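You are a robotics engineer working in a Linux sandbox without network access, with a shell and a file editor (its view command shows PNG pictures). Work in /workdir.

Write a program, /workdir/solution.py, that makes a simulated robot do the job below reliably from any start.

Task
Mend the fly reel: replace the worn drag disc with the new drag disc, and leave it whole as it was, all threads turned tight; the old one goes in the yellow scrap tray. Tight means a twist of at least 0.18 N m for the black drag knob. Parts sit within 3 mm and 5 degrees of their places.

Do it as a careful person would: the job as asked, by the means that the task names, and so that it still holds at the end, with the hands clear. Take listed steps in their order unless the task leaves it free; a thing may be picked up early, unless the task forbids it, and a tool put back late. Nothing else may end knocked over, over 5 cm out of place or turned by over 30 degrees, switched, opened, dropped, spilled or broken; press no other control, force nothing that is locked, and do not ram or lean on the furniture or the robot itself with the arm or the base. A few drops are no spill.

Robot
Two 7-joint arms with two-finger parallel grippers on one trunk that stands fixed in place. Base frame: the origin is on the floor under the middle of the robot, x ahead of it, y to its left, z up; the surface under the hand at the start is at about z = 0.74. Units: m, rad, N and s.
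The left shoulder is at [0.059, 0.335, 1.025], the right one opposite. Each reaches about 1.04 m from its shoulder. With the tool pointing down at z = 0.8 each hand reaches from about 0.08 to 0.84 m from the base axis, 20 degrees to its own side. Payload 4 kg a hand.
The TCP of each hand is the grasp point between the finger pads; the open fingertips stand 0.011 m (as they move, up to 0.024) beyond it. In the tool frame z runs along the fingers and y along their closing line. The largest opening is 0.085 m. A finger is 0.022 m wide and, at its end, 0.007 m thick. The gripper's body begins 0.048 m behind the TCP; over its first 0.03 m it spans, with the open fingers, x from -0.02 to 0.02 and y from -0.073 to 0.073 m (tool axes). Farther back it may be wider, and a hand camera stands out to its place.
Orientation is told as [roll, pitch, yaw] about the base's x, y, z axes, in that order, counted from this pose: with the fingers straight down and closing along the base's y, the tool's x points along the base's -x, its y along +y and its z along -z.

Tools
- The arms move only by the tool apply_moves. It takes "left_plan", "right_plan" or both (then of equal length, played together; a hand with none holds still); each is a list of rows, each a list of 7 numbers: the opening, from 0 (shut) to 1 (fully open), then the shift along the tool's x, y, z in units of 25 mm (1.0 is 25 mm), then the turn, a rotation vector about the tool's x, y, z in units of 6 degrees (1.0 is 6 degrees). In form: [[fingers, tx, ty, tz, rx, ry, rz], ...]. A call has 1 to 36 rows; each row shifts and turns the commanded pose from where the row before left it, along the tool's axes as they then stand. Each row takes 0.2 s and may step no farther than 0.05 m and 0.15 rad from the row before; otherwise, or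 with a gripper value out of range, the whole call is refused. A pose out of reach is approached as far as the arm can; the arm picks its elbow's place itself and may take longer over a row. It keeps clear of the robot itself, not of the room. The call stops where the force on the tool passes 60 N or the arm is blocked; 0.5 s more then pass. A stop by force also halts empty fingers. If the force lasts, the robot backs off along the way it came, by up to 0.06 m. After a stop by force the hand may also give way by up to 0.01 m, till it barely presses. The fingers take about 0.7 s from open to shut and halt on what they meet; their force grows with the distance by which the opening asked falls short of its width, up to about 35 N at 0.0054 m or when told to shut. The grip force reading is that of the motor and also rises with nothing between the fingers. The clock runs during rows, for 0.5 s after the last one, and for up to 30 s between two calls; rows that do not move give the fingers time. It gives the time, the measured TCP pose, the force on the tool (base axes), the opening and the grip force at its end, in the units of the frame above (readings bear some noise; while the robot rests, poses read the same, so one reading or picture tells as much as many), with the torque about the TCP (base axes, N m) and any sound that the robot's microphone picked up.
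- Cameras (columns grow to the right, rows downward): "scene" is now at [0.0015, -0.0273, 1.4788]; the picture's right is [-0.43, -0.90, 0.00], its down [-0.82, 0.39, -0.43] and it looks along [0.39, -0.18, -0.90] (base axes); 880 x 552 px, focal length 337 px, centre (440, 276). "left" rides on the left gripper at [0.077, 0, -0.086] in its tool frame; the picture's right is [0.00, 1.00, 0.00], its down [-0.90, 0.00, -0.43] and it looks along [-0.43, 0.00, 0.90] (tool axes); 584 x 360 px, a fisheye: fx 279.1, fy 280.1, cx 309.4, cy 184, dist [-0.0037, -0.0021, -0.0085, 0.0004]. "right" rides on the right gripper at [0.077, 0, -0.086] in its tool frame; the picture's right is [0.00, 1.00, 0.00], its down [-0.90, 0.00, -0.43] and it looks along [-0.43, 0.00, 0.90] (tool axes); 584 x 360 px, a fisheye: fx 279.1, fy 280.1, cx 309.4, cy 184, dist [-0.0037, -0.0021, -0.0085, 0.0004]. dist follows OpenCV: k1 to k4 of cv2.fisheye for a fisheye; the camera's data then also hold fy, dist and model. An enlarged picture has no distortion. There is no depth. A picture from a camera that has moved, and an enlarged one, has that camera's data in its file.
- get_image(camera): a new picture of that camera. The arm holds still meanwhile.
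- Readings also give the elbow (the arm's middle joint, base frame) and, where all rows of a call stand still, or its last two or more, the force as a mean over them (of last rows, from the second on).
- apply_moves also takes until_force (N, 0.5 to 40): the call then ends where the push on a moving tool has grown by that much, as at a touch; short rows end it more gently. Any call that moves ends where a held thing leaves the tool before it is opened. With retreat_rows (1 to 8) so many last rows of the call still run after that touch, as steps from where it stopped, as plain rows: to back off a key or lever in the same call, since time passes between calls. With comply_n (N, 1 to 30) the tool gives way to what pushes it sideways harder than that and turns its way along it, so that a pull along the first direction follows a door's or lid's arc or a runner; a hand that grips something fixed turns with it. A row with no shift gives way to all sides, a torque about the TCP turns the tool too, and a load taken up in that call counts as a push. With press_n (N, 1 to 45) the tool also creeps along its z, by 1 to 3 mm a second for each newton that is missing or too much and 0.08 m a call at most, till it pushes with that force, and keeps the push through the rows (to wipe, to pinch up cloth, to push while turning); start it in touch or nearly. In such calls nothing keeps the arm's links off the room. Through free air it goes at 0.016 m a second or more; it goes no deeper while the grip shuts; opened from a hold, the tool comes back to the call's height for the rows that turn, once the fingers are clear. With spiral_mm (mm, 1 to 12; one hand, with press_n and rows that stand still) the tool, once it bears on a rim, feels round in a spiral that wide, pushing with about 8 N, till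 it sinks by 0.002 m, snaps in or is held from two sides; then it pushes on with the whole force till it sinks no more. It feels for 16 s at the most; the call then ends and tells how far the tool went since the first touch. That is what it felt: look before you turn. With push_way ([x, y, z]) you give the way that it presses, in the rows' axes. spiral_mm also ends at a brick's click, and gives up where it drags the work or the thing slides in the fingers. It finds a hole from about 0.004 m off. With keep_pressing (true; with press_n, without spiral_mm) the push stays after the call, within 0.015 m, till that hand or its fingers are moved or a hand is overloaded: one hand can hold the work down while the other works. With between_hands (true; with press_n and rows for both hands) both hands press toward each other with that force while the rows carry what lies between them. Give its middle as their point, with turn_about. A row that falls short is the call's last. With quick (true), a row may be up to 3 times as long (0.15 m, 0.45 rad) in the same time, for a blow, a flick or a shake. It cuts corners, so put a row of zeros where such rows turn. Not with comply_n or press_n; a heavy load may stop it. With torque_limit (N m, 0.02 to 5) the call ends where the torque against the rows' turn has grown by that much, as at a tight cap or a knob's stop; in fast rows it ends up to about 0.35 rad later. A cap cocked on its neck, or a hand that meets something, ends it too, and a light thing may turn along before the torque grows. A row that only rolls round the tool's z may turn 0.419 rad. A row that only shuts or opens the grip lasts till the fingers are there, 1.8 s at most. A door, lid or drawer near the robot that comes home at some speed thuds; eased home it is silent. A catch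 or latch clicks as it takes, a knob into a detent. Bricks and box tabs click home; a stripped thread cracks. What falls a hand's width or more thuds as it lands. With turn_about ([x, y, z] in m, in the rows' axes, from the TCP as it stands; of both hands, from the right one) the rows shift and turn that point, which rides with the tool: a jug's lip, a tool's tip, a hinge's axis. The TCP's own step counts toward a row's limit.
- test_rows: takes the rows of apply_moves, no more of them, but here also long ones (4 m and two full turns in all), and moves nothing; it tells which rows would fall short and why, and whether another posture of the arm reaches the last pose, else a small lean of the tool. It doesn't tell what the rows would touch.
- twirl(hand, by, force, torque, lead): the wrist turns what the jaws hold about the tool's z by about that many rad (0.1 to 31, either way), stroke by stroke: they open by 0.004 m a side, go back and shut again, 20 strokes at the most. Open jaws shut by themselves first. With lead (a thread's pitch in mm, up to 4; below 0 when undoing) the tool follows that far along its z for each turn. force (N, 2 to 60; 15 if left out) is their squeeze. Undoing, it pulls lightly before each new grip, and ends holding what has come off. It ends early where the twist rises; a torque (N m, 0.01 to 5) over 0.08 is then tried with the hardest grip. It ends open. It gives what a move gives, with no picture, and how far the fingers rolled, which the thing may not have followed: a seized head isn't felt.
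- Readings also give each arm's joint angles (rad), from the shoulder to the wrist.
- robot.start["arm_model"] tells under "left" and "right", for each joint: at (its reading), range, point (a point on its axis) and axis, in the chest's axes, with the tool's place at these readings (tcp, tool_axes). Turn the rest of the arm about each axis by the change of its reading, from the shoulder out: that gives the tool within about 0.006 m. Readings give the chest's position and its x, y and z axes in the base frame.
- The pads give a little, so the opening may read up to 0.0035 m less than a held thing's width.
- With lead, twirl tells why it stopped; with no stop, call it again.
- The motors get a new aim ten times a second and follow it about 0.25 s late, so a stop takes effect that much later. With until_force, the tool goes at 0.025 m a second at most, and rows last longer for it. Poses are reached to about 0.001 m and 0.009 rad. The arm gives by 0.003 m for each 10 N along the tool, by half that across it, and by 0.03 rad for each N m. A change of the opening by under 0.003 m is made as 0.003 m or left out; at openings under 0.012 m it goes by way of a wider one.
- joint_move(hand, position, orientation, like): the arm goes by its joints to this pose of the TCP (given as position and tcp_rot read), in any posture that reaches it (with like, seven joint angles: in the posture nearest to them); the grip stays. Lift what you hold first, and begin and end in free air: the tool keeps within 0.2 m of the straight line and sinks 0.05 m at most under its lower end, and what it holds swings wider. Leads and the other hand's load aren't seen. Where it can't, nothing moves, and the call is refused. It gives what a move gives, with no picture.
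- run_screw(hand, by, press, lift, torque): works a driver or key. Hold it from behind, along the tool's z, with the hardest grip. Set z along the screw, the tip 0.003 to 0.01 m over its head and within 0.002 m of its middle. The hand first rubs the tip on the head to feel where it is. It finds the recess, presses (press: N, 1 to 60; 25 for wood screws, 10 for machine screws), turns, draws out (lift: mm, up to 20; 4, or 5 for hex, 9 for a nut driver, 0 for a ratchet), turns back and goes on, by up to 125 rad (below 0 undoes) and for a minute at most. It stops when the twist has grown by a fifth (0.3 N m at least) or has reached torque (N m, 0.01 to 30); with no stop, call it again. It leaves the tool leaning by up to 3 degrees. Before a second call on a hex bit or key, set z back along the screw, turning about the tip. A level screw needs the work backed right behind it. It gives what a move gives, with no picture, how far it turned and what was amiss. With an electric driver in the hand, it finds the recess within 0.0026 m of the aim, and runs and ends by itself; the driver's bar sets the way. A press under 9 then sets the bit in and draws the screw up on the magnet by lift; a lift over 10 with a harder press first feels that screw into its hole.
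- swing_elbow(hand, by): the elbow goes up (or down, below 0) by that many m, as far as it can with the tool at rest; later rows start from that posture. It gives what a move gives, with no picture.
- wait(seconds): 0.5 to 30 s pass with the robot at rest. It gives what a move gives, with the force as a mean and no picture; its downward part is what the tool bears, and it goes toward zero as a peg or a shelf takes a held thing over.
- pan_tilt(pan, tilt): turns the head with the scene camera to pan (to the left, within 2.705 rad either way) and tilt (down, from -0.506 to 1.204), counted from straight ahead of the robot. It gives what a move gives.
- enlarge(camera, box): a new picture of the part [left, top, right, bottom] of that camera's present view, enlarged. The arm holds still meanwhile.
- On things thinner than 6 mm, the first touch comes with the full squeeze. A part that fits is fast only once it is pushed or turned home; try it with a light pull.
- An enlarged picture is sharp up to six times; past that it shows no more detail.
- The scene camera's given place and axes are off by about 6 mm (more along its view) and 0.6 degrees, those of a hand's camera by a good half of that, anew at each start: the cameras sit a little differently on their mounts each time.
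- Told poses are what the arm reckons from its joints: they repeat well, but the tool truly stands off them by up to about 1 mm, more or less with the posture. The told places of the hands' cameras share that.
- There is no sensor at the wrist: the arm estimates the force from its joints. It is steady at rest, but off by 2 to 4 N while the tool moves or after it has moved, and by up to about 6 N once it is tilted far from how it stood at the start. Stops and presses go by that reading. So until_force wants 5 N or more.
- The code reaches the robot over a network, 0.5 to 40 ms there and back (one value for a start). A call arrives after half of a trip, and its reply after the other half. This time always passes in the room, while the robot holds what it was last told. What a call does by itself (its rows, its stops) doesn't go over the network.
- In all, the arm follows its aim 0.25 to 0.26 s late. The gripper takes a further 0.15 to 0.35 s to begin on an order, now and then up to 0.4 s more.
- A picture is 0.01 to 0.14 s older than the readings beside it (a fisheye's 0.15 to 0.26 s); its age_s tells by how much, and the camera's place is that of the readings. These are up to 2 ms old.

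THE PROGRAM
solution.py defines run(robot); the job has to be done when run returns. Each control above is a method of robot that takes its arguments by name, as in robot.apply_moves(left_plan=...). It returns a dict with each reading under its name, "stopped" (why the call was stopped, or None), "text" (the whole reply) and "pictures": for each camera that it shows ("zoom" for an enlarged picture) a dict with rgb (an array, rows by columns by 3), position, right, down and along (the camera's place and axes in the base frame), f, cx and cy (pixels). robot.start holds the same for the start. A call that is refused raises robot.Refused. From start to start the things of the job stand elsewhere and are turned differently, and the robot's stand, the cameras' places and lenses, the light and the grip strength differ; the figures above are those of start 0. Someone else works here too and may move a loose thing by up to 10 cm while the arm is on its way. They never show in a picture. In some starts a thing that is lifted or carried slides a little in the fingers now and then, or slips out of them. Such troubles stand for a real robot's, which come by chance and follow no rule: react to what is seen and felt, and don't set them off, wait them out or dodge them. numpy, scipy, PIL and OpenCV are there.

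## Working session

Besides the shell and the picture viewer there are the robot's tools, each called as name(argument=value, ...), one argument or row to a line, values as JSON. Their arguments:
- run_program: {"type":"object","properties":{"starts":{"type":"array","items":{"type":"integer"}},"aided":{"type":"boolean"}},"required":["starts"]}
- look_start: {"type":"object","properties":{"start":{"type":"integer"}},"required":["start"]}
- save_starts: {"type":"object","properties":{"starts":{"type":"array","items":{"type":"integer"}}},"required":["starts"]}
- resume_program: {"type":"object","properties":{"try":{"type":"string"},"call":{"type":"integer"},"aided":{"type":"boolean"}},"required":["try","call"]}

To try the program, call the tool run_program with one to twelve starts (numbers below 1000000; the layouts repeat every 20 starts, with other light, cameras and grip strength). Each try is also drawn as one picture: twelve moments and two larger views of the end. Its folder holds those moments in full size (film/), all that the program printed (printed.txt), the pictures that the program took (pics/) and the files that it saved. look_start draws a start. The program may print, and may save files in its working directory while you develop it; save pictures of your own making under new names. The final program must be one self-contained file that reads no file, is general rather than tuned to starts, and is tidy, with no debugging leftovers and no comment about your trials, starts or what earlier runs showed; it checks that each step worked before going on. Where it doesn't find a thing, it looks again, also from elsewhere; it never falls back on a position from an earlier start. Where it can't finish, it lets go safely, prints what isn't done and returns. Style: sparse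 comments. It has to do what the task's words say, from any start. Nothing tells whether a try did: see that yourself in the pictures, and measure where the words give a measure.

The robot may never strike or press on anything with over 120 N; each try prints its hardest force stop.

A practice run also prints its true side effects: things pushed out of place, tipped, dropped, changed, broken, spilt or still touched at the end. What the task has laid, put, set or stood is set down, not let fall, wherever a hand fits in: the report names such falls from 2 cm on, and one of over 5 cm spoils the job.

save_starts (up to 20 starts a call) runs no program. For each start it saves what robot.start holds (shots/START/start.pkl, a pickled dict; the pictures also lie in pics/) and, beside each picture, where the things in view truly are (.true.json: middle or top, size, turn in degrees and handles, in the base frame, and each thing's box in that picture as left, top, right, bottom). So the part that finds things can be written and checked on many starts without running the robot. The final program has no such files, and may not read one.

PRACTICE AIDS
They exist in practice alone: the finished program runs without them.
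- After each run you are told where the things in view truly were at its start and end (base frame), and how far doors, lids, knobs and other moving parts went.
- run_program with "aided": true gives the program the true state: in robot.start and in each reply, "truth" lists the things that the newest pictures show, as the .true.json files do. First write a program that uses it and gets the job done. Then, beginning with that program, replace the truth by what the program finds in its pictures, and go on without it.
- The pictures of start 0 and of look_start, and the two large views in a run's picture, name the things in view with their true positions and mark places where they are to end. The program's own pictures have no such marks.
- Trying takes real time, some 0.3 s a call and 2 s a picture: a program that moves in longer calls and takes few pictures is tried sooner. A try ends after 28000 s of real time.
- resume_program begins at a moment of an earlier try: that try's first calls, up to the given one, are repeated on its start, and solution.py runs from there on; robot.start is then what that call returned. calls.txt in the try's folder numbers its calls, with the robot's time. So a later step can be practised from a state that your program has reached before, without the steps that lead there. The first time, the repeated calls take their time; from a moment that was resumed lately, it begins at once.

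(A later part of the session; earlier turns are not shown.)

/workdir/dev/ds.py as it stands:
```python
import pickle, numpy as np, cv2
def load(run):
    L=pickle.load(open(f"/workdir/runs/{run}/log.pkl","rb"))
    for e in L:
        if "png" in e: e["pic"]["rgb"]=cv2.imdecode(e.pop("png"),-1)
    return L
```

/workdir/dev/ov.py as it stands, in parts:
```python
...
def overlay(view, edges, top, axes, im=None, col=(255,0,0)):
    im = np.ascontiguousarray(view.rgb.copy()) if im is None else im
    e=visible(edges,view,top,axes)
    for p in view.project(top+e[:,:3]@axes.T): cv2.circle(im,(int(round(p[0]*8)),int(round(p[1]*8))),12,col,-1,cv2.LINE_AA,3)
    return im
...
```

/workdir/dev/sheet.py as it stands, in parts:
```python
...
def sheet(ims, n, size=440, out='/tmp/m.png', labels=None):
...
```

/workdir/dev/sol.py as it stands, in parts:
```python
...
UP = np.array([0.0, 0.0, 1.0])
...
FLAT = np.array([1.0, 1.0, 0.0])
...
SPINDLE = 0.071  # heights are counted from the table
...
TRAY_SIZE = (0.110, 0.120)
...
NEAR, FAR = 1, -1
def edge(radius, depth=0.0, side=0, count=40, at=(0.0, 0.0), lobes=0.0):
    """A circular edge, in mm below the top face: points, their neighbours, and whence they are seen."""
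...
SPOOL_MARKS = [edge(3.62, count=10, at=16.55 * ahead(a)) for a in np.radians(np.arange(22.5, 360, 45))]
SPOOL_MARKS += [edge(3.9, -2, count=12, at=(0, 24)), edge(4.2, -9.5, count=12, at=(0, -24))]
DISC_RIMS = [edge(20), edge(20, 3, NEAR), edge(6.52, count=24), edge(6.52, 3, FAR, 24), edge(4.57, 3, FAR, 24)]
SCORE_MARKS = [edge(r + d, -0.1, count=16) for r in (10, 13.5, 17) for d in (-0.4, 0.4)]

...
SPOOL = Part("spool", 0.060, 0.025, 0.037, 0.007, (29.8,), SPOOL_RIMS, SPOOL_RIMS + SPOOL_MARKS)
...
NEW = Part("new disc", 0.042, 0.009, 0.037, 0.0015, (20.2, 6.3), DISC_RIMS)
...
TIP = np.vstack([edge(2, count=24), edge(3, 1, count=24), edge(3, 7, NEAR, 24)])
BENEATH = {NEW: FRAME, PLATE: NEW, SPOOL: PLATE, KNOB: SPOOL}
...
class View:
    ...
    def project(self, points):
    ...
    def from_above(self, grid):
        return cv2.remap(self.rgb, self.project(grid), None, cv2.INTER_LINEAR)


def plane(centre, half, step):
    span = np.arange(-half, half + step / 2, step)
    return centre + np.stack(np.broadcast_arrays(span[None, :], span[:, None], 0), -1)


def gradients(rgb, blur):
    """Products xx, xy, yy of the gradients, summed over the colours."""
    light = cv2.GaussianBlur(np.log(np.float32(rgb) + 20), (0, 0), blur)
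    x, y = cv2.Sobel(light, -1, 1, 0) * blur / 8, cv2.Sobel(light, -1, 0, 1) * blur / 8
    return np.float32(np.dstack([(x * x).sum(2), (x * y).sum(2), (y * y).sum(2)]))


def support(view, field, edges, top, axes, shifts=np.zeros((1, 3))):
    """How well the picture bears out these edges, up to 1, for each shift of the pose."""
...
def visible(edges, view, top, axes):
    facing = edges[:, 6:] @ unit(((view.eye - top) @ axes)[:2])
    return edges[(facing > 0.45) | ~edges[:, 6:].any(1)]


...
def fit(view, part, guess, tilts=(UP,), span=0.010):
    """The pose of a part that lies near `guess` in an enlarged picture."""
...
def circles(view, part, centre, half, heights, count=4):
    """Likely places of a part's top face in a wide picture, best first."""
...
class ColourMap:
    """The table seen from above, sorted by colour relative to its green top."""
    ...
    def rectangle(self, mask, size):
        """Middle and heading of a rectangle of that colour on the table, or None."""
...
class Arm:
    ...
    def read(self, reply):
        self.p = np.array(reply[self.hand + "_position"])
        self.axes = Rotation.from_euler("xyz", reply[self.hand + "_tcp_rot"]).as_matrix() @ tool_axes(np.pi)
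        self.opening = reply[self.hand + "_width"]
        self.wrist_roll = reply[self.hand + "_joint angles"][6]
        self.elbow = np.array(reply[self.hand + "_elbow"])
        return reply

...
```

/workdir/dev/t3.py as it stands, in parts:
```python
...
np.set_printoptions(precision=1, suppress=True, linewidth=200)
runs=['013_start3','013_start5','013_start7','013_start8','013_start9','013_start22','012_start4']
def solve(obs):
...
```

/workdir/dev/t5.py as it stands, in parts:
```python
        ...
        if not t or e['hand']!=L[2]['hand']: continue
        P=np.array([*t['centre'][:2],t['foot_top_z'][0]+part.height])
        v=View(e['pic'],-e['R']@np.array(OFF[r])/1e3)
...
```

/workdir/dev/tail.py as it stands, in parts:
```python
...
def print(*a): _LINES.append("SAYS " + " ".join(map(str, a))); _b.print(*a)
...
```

View /tmp/m.png

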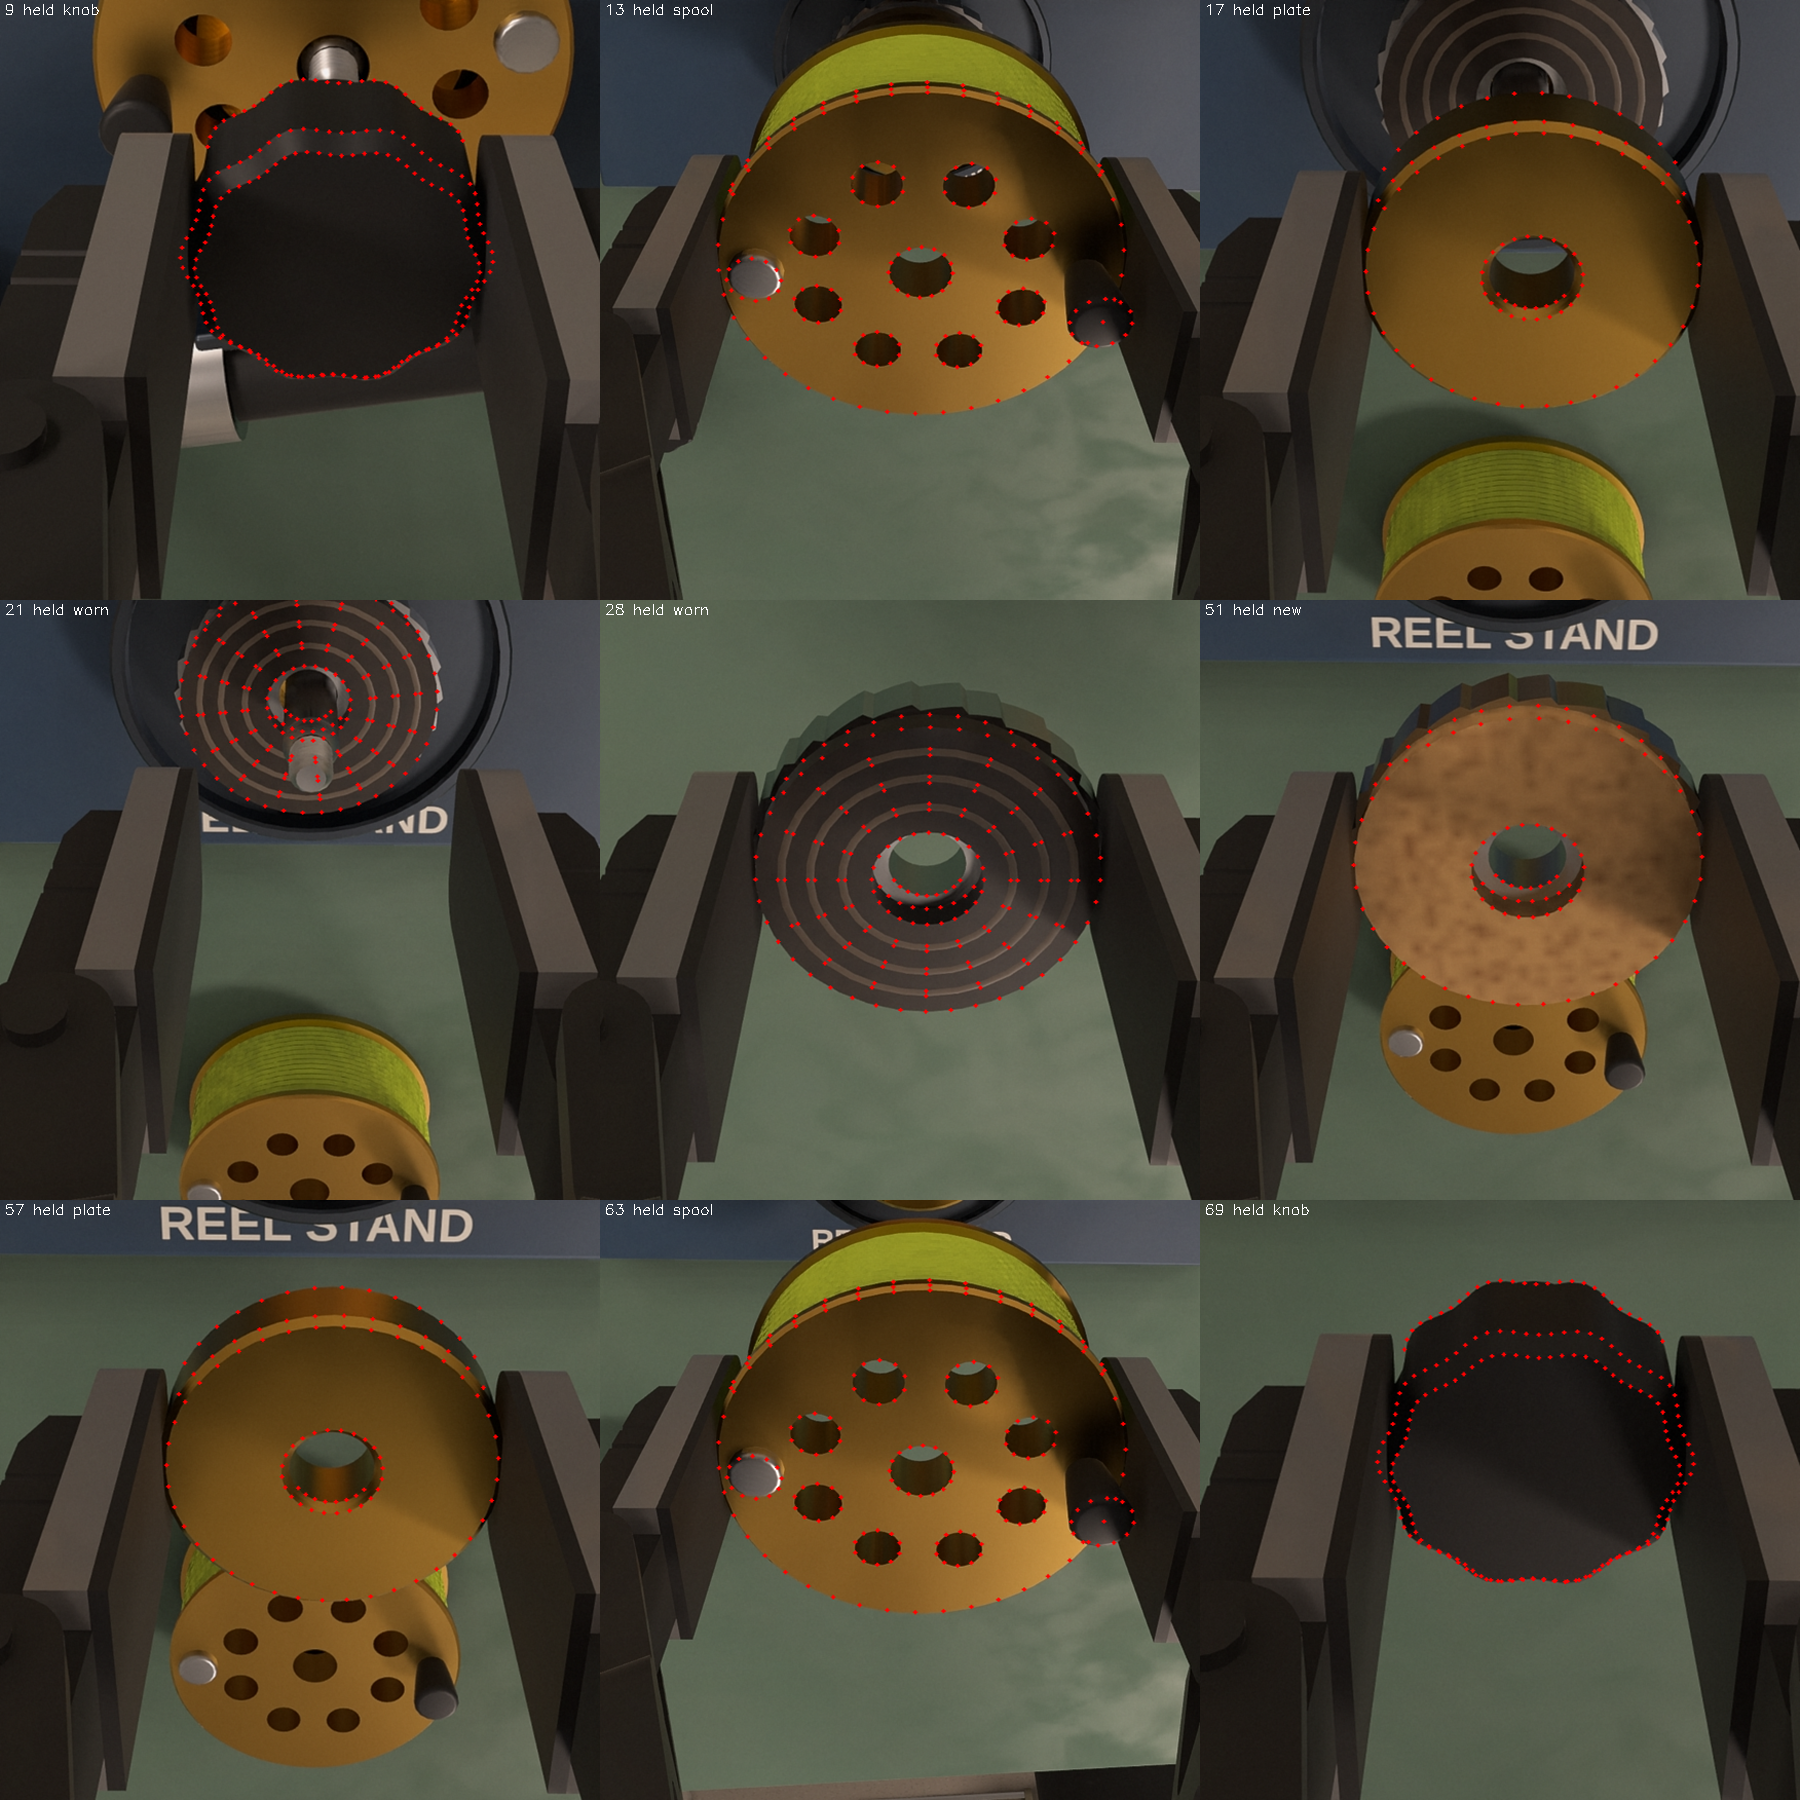

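```bash
cd /workdir && python3 - <<'E'
s=open('dev/sol.py').read()
s=s.replace("edge(3.9, -2, count=12, at=(0, 24)), edge(4.2, -9.5, count=12, at=(0, -24))","edge(3.8, -1.5, count=12, at=(0, 24)), edge(3.7, -10, count=12, at=(0, -24))")
s=s.replace("DISC_RIMS = [edge(20), edge(20, 3, NEAR), edge(6.52, count=24), edge(6.52, 3, FAR, 24), edge(4.57, 3, FAR, 24)]","DISC_RIMS = [edge(19.85), edge(19.85, 3, NEAR), edge(6.47, count=24), edge(6.47, 3, FAR, 24), edge(4.53, 3, FAR, 24)]")
s=s.replace("for r in (10, 13.5, 17) for d","for r in (9.92, 13.4, 16.87) for d")
open('dev/sol.py','w').write(s)
E
cat > dev/t6.py <<'E'
import sys,time; sys.path.insert(0,'dev')
from ds import *; from sheet import sheet; from ov import *
import sol
np.set_printoptions(precision=1, suppress=True, linewidth=200)
OFF={'010_start1':(-3.3,-1.5,0),'010_start2':(6,2.3,-5.5),'010_start6':(1.7,-0.6,-4.3)}
ims=[];lab=[]
for r in OFF:
    L=load(r)
    T={t['name']:t for t in L[1]['truth']}; axis=np.array([*T[NAME['spool']]['centre'][:2],0])
    for i,e in enumerate(L):
        w=e['tag'].split()
        if w[0]!='reel': continue
        part=BENEATH[PARTS[w[2]]]
        P=axis+(0.74+part.seat+part.height)*UP
        v=View(e['pic'],-e['R']@np.array(OFF[r])/1e3)
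        a=fit(v,part,P)
        g=a.top+(SPINDLE-part.seat-part.height)*UP
        shifts = plane(np.zeros(3), 0.0012, 0.0001).reshape(-1, 3)
        sc = support(v, gradients(v.rgb, 1.5), visible(TIP, v, g, np.eye(3)), g, np.eye(3), shifts)
        tip=g+shifts[sc.argmax()]
        print(r,i,e['tag'],'%.2f'%a.score,(a.top-P)*1e3,'tip %.2f'%sc.max(),(tip-g)*1e3)
        im=overlay(v,part.exact,a.top,a.axes); overlay(v,TIP,tip,np.eye(3),im,(0,255,0))
        if r!='010_start6': 
            c=v.project(a.top).astype(int); ims.append(im[max(0,c[1]-260):c[1]+260,max(0,c[0]-260):c[0]+260]); lab.append(f"{i} {e['tag']}")
sheet(ims,4,size=480,labels=lab)
E
python3 dev/t6.py
```

```text
010_start1 44 reel for new 0.65 [-1.6 -1.5  0.1] tip 0.48 [0.9 0.1 0. ]
010_start1 50 reel for plate 0.51 [-0.1  5.   2. ] tip 0.51 [ 1.2 -0.6  0. ]
010_start1 56 reel for spool 0.47 [ 0.8  0.2 -0.7] tip 0.48 [-0.1  0.   0. ]
010_start1 62 reel for knob 0.70 [ 4.8 -1.8 -1.1] tip 0.56 [0.1 0.3 0. ]
010_start2 50 reel for new 0.67 [ 1.3 -1.6  1.6] tip 0.40 [0.7 0.  0. ]
010_start2 56 reel for plate 0.55 [ 0.7 -2.9  0.9] tip 0.42 [0.6 0.9 0. ]
010_start2 62 reel for spool 0.59 [ 3.9 -2.1 -0.2] tip 0.53 [0.7 0.8 0. ]
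010_start2 68 reel for knob 0.76 [ 4.6 -3.5 -0.3] tip 0.54 [0.2 0.2 0. ]
010_start6 46 reel for new 0.63 [2.4 0.5 0.5] tip 0.50 [ 0.6 -0.2  0. ]
010_start6 52 reel for plate 0.57 [ 0.6 -1.3  0.8] tip 0.49 [ 0.1 -0.3  0. ]
010_start6 58 reel for spool 0.54 [ 2.9 -0.2  1.5] tip 0.49 [ 0.  -0.4  0. ]
010_start6 64 reel for knob 0.72 [-0.  -0.4  0.9] tip 0.52 [1.1 0.  0. ]
```

View /tmp/m.png

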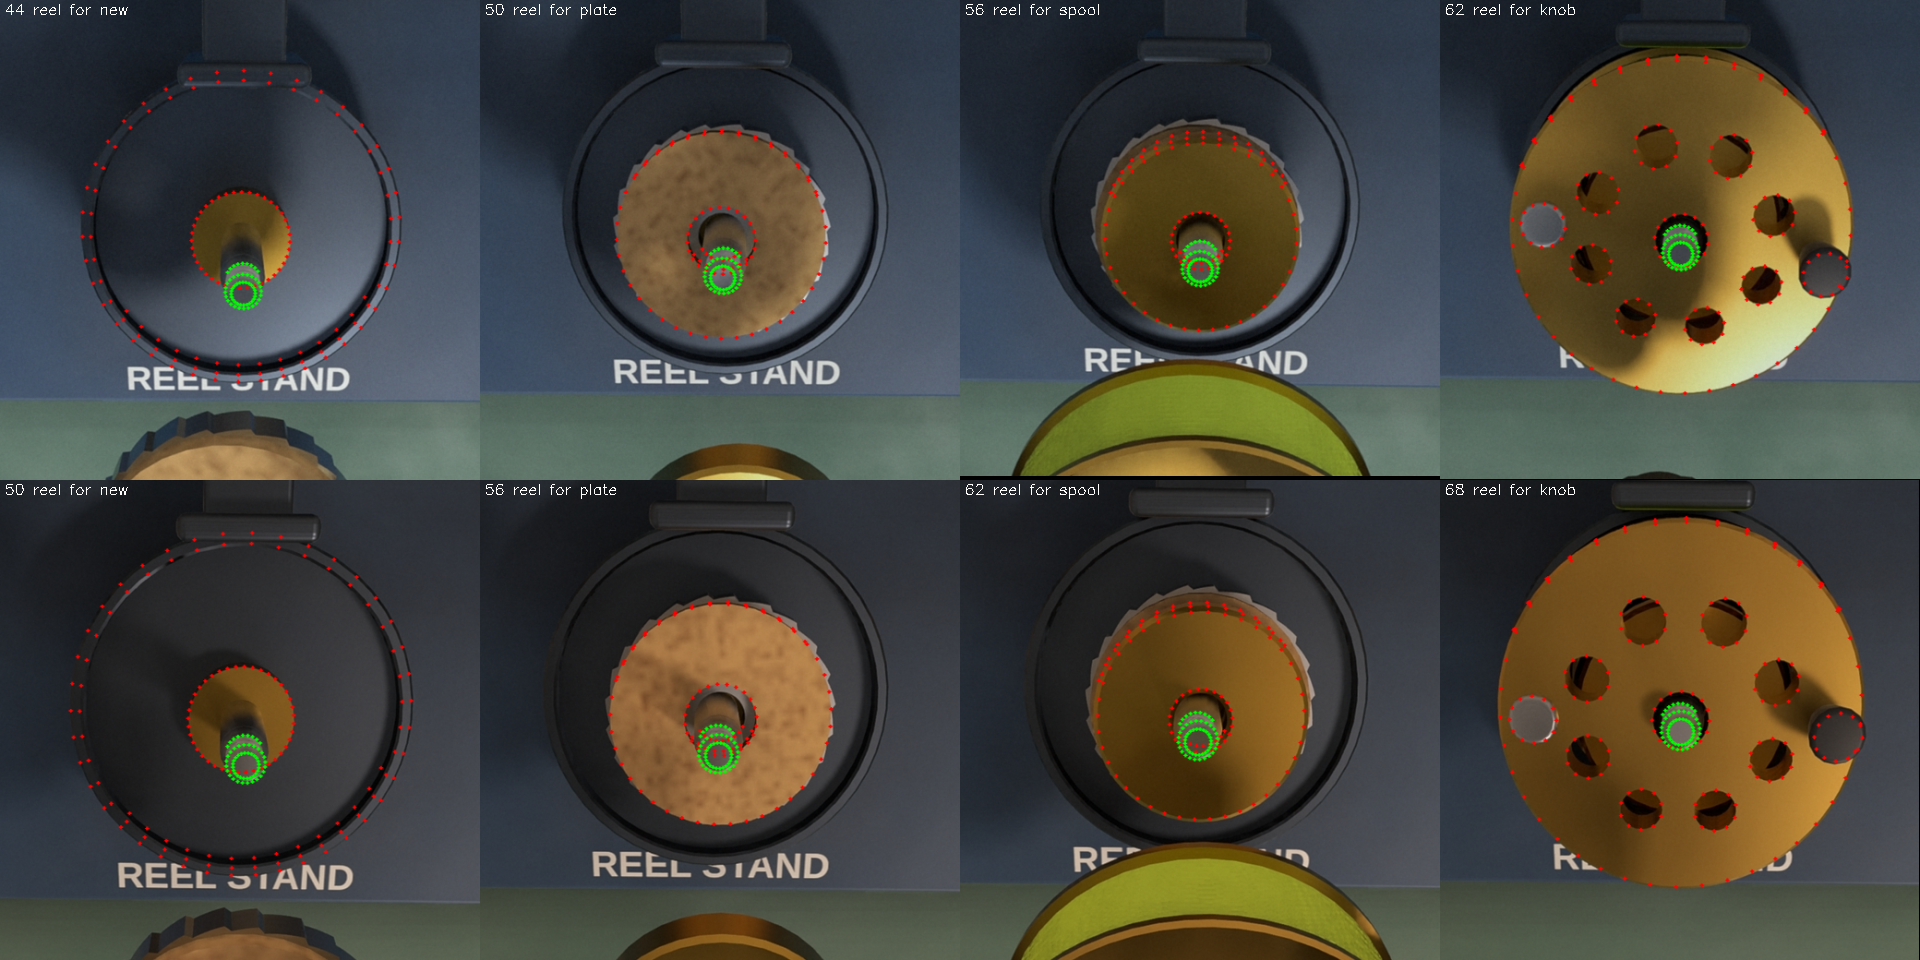

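```bash
cd /workdir && for r in 010_start1 010_start2 010_start6; do grep -B2 "seat error" runs/$r/printed.txt | cut -c1-200; done | head -60; grep -h "^twirl" runs/010_start2/printed.txt | cut -c1-330; cat > dev/t7.py <<'E'
import sys,time; sys.path.insert(0,'dev')
from ds import *; from sheet import sheet; from ov import *
np.set_printoptions(precision=1, suppress=True, linewidth=200)
runs=['013_start3','013_start5','013_start7','013_start8','013_start9','013_start22']
ims=[]
for r in runs:
    L=load(r); T={t['name']:t for t in L[1]['truth']}; tr=np.array(T['worn tray']['top'])
    for e in L[-2:]:
        v=View(e['pic']); cm=ColourMap(v,tr*FLAT+0.758*UP,0.2); s=cm.rectangle(cm.yellow,TRAY_SIZE)
        print(r,None if s is None else (s[0]-tr)[:2]*1e3)
        im=v.from_above(cm.grid).copy(); im[cm.yellow]=(255,255,0); im[cm.green]//=2; ims.append(im[::-1,::-1].transpose(1,0,2))
    v=View(L[1]['pic'])
    c=circles(v,NEW,np.array([0.6,0.0,0]),0.42,[0.749,0.766],6)
    print('  scene leads',[(np.round((p-T['new drag disc']['centre'])*1e3),round(float(fit(v,NEW,p).score),2)) for p in c])
sheet(ims,6,size=300)
E
python3 dev/t7.py
```

```text
go [0.556  0.0546 0.7972] left t 375.3 p [0.5557 0.0545 0.8009] rot [0.002, 0.0, -2.655] w 0.0412 F [-2.2 -1.9  6.3] Mz -0.1 q3,7 [ 0.236 -0.829]  {}
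!!!! short
   seat error new [-0.0003 -0.0001 -0.0003]
--
go [0.5576 0.0545 0.841 ] left t 391.2 p [0.5582 0.0549 0.8407] rot [0.002, -0.002, -2.655] w 0.0367 F [-0.3  0.1 -0.1] Mz -0.2 q3,7 [ 0.227 -0.85 ]  {}
go [0.5576 0.0545 0.806 ] left t 395.5 p [0.5577 0.0551 0.8104] rot [0.002, -0.002, -2.655] w 0.0367 F [-1.6  0.6  2.6] Mz -0.04 q3,7 [ 0.218 -0.843] stopped in row 18 (left hand): the force on the to
   seat error plate [0.0001 0.0006 0.0004]
--
go [0.5579 0.0549 0.8426] left t 409.4 p [0.5582 0.055  0.8429] rot [-0.002, 0.002, -2.646] w 0.0596 F [-1.1 -0.5  0.9] Mz 0.05 q3,7 [ 0.216 -0.869]  {}
go [0.5579 0.0549 0.7986] left t 415.0 p [0.5581 0.0546 0.8024] rot [-0.002, 0.002, -2.655] w 0.0596 F [-1.   0.2  1.5] Mz 0.01 q3,7 [ 0.204 -0.853] stopped in row 23 (left hand): the force on the too
   seat error spool [ 0.0002 -0.0003 -0.0002]
--
go [0.5566 0.0541 0.8547] left t 428.9 p [0.5559 0.0542 0.8547] rot [0.002, -0.002, -2.653] w 0.0292 F [-2.3  1.2  0.1] Mz -0.03 q3,7 [ 0.202 -0.874]  {}
go [0.5566 0.0541 0.8357] left t 431.0 p [0.5564 0.0539 0.8445] rot [0.002, -0.004, -2.653] w 0.0292 F [-1.3  0.6  2. ] Mz -0.08 q3,7 [ 0.199 -0.871] stopped in row 8 (left hand): the force on the too
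   seat error knob [-0.0002 -0.0002  0.0048]
go [0.6581 0.1377 0.8407] left t 395.6 p [0.6581 0.1376 0.8419] rot [0.0, 0.002, 3.033] w 0.0416 F [-1.2  3.1 -0.2] Mz -0.08 q3,7 [ 0.058 -0.171]  {}
go [0.6581 0.1377 0.7967] left t 401.1 p [0.6577 0.1382 0.8004] rot [0.0, 0.002, 3.042] w 0.0416 F [-0.9  2.6 -0.1] Mz 0.02 q3,7 [ 0.058 -0.176] stopped in row 23 (left hand): the force on the tool ch
   seat error new [-0.0004  0.0005 -0.0003]
--
go [0.6579 0.138  0.8413] left t 414.8 p [0.6579 0.138  0.8419] rot [0.0, 0.0, 3.037] w 0.0368 F [-2.3  1.9 -2. ] Mz -0.04 q3,7 [ 0.047 -0.182]  {}
go [0.6579 0.138  0.8063] left t 419.1 p [0.6581 0.1381 0.8101] rot [0.0, 0.0, 3.037] w 0.0368 F [-1.3  2.3  0.2] Mz 0.06 q3,7 [ 0.045 -0.18 ] stopped in row 18 (left hand): the force on the tool chan
   seat error plate [ 0.0002  0.0001 -0.0002]
--
go [0.6582 0.139  0.8427] left t 432.4 p [0.6585 0.1385 0.8433] rot [0.002, 0.005, 3.037] w 0.06 F [-2.   1.8 -0.8] Mz 0.14 q3,7 [ 0.038 -0.183]  {}
go [0.6582 0.139  0.7987] left t 437.8 p [0.6582 0.1385 0.8024] rot [0.0, 0.003, 3.037] w 0.06 F [-1.4  2.3  1.8] Mz 0.0 q3,7 [ 0.037 -0.183] stopped in row 23 (left hand): the force on the tool chang
   seat error spool [ 0.     -0.0005 -0.0003]
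--
go [0.6588 0.1386 0.854 ] left t 453.5 p [0.6591 0.1385 0.8541] rot [0.0, 0.002, 3.036] w 0.0292 F [-0.6  1.5 -0.2] Mz -0.01 q3,7 [ 0.033 -0.185]  {}
go [0.6588 0.1386 0.835 ] left t 455.7 p [0.6579 0.1387 0.8448] rot [0.0, 0.002, 3.036] w 0.0292 F [-1.7  1.9 -0.4] Mz 0.07 q3,7 [ 0.033 -0.187] stopped in row 8 (left hand): the force on the tool cha
   seat error knob [-0.0009  0.0001  0.0058]
go [ 0.5378 -0.0701  0.8402] left t 377.0 p [ 0.5381 -0.0702  0.8401] rot [0.002, 0.004, 2.656] w 0.042 F [-0.9  0.6 -1.1] Mz 0.12 q3,7 [-1.222 -0.756]  {'hardest press of base, trunk or arm so far': 
go [ 0.5378 -0.0701  0.7962] left t 382.1 p [ 0.5374 -0.0701  0.8007] rot [0.002, 0.004, 2.654] w 0.042 F [-0.8  1.2 -1.2] Mz 0.09 q3,7 [-1.203 -0.78 ] stopped in row 22 (left hand): the force on the 
   seat error new [-0.0004 -0.      0.0005]
--
go [ 0.5357 -0.0692  0.8398] left t 395.9 p [ 0.5362 -0.0696  0.8396] rot [-0.002, 0.0, 2.653] w 0.0368 F [-0.2  0.9 -1.4] Mz 0.09 q3,7 [-1.21  -0.754]  {'hardest press of base, trunk or arm so far': 
go [ 0.5357 -0.0692  0.8048] left t 400.2 p [ 0.5359 -0.0694  0.8099] rot [-0.002, 0.0, 2.653] w 0.0368 F [-0.3 -0.1 -0.2] Mz 0.14 q3,7 [-1.197 -0.775] stopped in row 18 (left hand): the force on the 
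   seat error plate [ 0.0002 -0.0002  0.0011]
--
go [ 0.5357 -0.0708  0.8435] left t 414.5 p [ 0.536  -0.0717  0.8438] rot [0.0, 0.0, 2.653] w 0.06 F [ 0.  -0.1 -2.1] Mz 0.04 q3,7 [-1.213 -0.75 ]  {'hardest press of base, trunk or arm so far': '104 
go [ 0.5357 -0.0708  0.7995] left t 420.0 p [ 0.5362 -0.0705  0.8027] rot [0.0, 0.0, 2.653] w 0.06 F [ 0.7  0.8 -0.1] Mz 0.22 q3,7 [-1.171 -0.768] stopped in row 23 (left hand): the force on the tool 
   seat error spool [ 0.0005  0.0003 -0.0008]
--
go [ 0.5363 -0.0706  0.8536] left t 434.4 p [ 0.5364 -0.0706  0.8531] rot [-0.004, 0.0, 2.653] w 0.0292 F [-0.6  0.  -0.2] Mz 0.17 q3,7 [-1.176 -0.733]  {'hardest press of base, trunk or arm so far': 
go [ 0.5363 -0.0706  0.8346] left t 436.3 p [ 0.5357 -0.0696  0.8445] rot [-0.004, 0.0, 2.653] w 0.0292 F [0.4 0.8 0. ] Mz 0.05 q3,7 [-1.189 -0.747] stopped in row 7 (left hand): the force on the tool
   seat error knob [-0.0006  0.001   0.0059]
twirl left t 103.9 p [0.6583 0.1389 0.843 ] rot [-0.018, 0.002, -0.279] w 0.044 F [-0.4  1.7  0.2] Mz 0.07 q3,7 [ 0.717 -2.812]  {'fingers rolled': -12.409, 'strokes': 6}
twirl left t 176.4 p [0.6586 0.1386 0.8455] rot [-0.001, -0.002, -0.276] w 0.044 F [-1.   1.3  1.5] Mz -0.04 q3,7 [ 0.653 -2.857]  {'fingers rolled': -12.566, 'strokes': 5}
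twirl left t 247.9 p [0.6588 0.1385 0.8464] rot [0.007, -0.009, -0.276] w 0.044 F [-0.4  1.7  1. ] Mz -0.05 q3,7 [ 0.641 -2.866]  {'fingers rolled': -12.566, 'strokes': 5}
twirl left t 267.9 p [0.658  0.1387 0.8505] rot [0.003, -0.002, -0.276] w 0.0292 F [-1.2  2.5  0.8] Mz -0.16 q3,7 [ 0.637 -2.869] it has come off its thread and is still held {'fingers rolled': -3.142, 'strokes': 2}
twirl left t 517.3 p [0.658  0.139  0.8411] rot [0.007, 0.012, 2.594] w 0.044 F [-0.5  1.3  0.3] Mz -0.01 q3,7 [-0.061  0.22 ]  {'fingers rolled': 13.003, 'strokes': 6}
twirl left t 579.6 p [0.6581 0.1387 0.8404] rot [0.002, 0.0, 2.155] w 0.044 F [-1.   1.5 -0.1] Mz -0.04 q3,7 [-0.152  0.604]  {'fingers rolled': 13.003, 'strokes': 6}
twirl left t 648.4 p [0.6582 0.1386 0.8392] rot [0.005, 0.009, 2.255] w 0.0436 F [-2.1  1.2 -0.5] Mz -0.06 q3,7 [-0.134  0.518] the twist at the wrist rose to the torque asked for {'fingers rolled': 12.008, 'strokes': 7}
013_start3 [-2.  2.]
013_start3 [-2.  2.]
  scene leads [(array([ 16.,   3., -12.]), 0.0), (array([365., -92.,   5.]), 0.0), (array([ 341., -190.,  -12.]), 0.22), (array([ 281., -353.,    5.]), 0.3), (array([229., -78.,   5.]), 0.3), (array([-12.,  -6.,   5.]), 0.0)]
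013_start5 [0. 0.]
013_start5 [0. 2.]
  scene leads [(array([ 12.,  14., -12.]), 0.63), (array([ 197., -244.,    5.]), 0.35), (array([ 264., -302.,    5.]), 0.0), (array([ 214., -241.,    5.]), 0.37), (array([ 422., -174.,    5.]), 0.24), (array([302.,  48.,   5.]), 0.28)]
013_start7 [0. 0.]
013_start7 [2. 4.]
  scene leads [(array([11.,  6.,  5.]), 0.0), (array([ 303., -112.,  -12.]), 0.34), (array([ 364., -306.,    5.]), 0.23), (array([343., -13.,   5.]), 0.24), (array([ 362., -246.,    5.]), 0.0), (array([208.,   5.,   5.]), 0.28)]
013_start8 [-4. -2.]
013_start8 [-4.  0.]
  scene leads [(array([  0.,  11., -12.]), 0.0), (array([ 360., -242.,    5.]), 0.22), (array([ 353., -169.,    5.]), 0.21), (array([ 346., -242.,    5.]), 0.21), (array([277., -63., -12.]), 0.27), (array([324.,  42., -12.]), 0.25)]
013_start9 [ 0. -2.]
013_start9 [ 2. -2.]
  scene leads [(array([ 19.,  12., -12.]), 0.64), (array([ 239., -219.,    5.]), 0.0), (array([ 376., -253.,    5.]), 0.0), (array([301., -53., -12.]), 0.28), (array([ 403., -240.,  -12.]), 0.24), (array([ 376., -164.,    5.]), 0.18)]
013_start22 [-4.  4.]
013_start22 [-4.  4.]
  scene leads [(array([  5.,   5., -12.]), 0.0), (array([ 318., -157.,  -12.]), 0.23), (array([  38., -220.,    5.]), 0.0), (array([ 288., -327.,    5.]), 0.36), (array([ 330., -210.,  -12.]), 0.25), (array([249., -34.,   5.]), 0.28)]
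```

View /tmp/m.png

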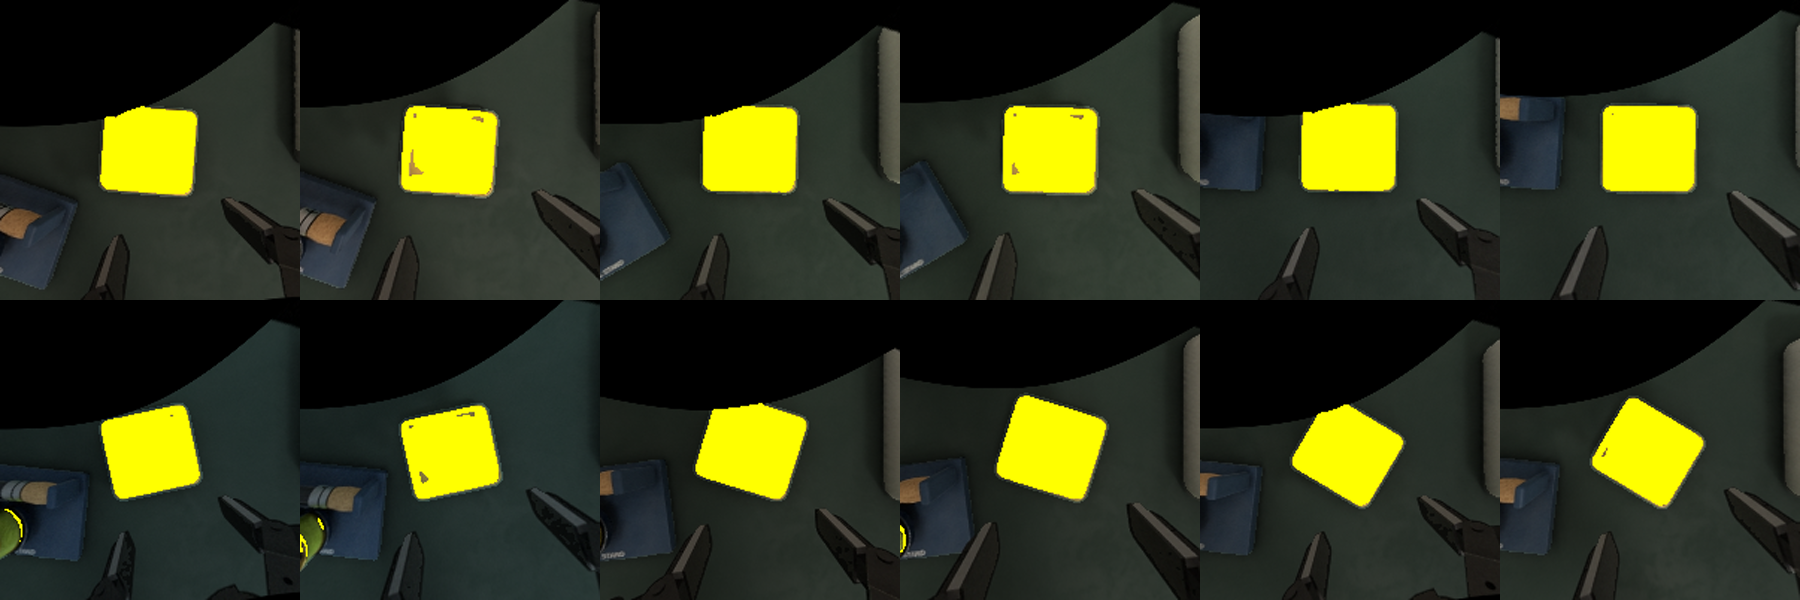

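```bash
cd /workdir && cat > dev/t8.py <<'E'
import sys,time; sys.path.insert(0,'dev')
from ds import *; from sheet import sheet; from ov import *
import sol
np.set_printoptions(precision=2, suppress=True, linewidth=200)
OFF={'010_start1':(-3.3,-1.5,0),'010_start2':(6,2.3,-5.5),'010_start6':(1.7,-0.6,-4.3)}
def tint(v,part,top,axes):
    pts=top+edge(350*part.width if part is not SPOOL else 24)[:,:3]@axes.T
    c=np.median(v.from_above(pts[None])[0],0)+8
    return np.log(c[0]/c[2]), np.log(c[0]/c[1]), c[0]
res={}
for r in list(OFF)+['013_start3','013_start5','013_start7','013_start8','013_start9','013_start22','012_start4']:
    L=load(r)
    for i,e in enumerate(L):
        w=e['tag'].split()
        if not w or w[0] not in('near','held','seated','calib') or len(w)<2: continue
        k=w[-1] if w[-1] in PARTS else 'new'
        part=PARTS[k]; T={t['name']:t for t in e['truth'] or []}; t=T.get(NAME[k])
        if not t or t['tilt']>5: continue
        P=np.array([*t['centre'][:2],t['foot_top_z'][0]+part.height])
        v=View(e['pic'],-e['R']@np.array(OFF.get(r,(0,0,0)))/1e3)
        a=fit(v,part,P)
        res.setdefault(k,[]).append((*tint(v,part,a.top,a.axes),a.score))
for k,x in res.items():
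    x=np.array(x); print(k,len(x),'min',x.min(0),'med',np.median(x,0),'max',x.max(0), np.sort(x[:,3])[:5])
E
python3 dev/t8.py
```

```text
spool 24 min [ 0.72  0.13 74.    0.49] med [  1.01   0.28 137.5    0.74] max [  1.21   0.34 226.     0.8 ] [0.49 0.5  0.52 0.7  0.72]
knob 56 min [-0.08 -0.05 32.5   0.53] med [ 0.05  0.03 52.    0.65] max [  0.2    0.1  108.5    0.76] [0.53 0.57 0.57 0.57 0.59]
plate 21 min [  0.24  -0.05 111.5    0.54] med [  1.12   0.29 132.     0.71] max [  1.25   0.34 239.5    0.8 ] [0.54 0.55 0.57 0.6  0.62]
worn 30 min [0. 0. 8. 0.] med [ 0.2   0.13 59.25  0.67] max [  0.32   0.19 106.5    0.77] [0. 0. 0. 0. 0.]
new 47 min [  0.6    0.21 127.5    0.57] med [  0.77   0.29 176.5    0.7 ] max [  0.83   0.35 229.5    0.76] [0.57 0.57 0.58 0.64 0.65]
```

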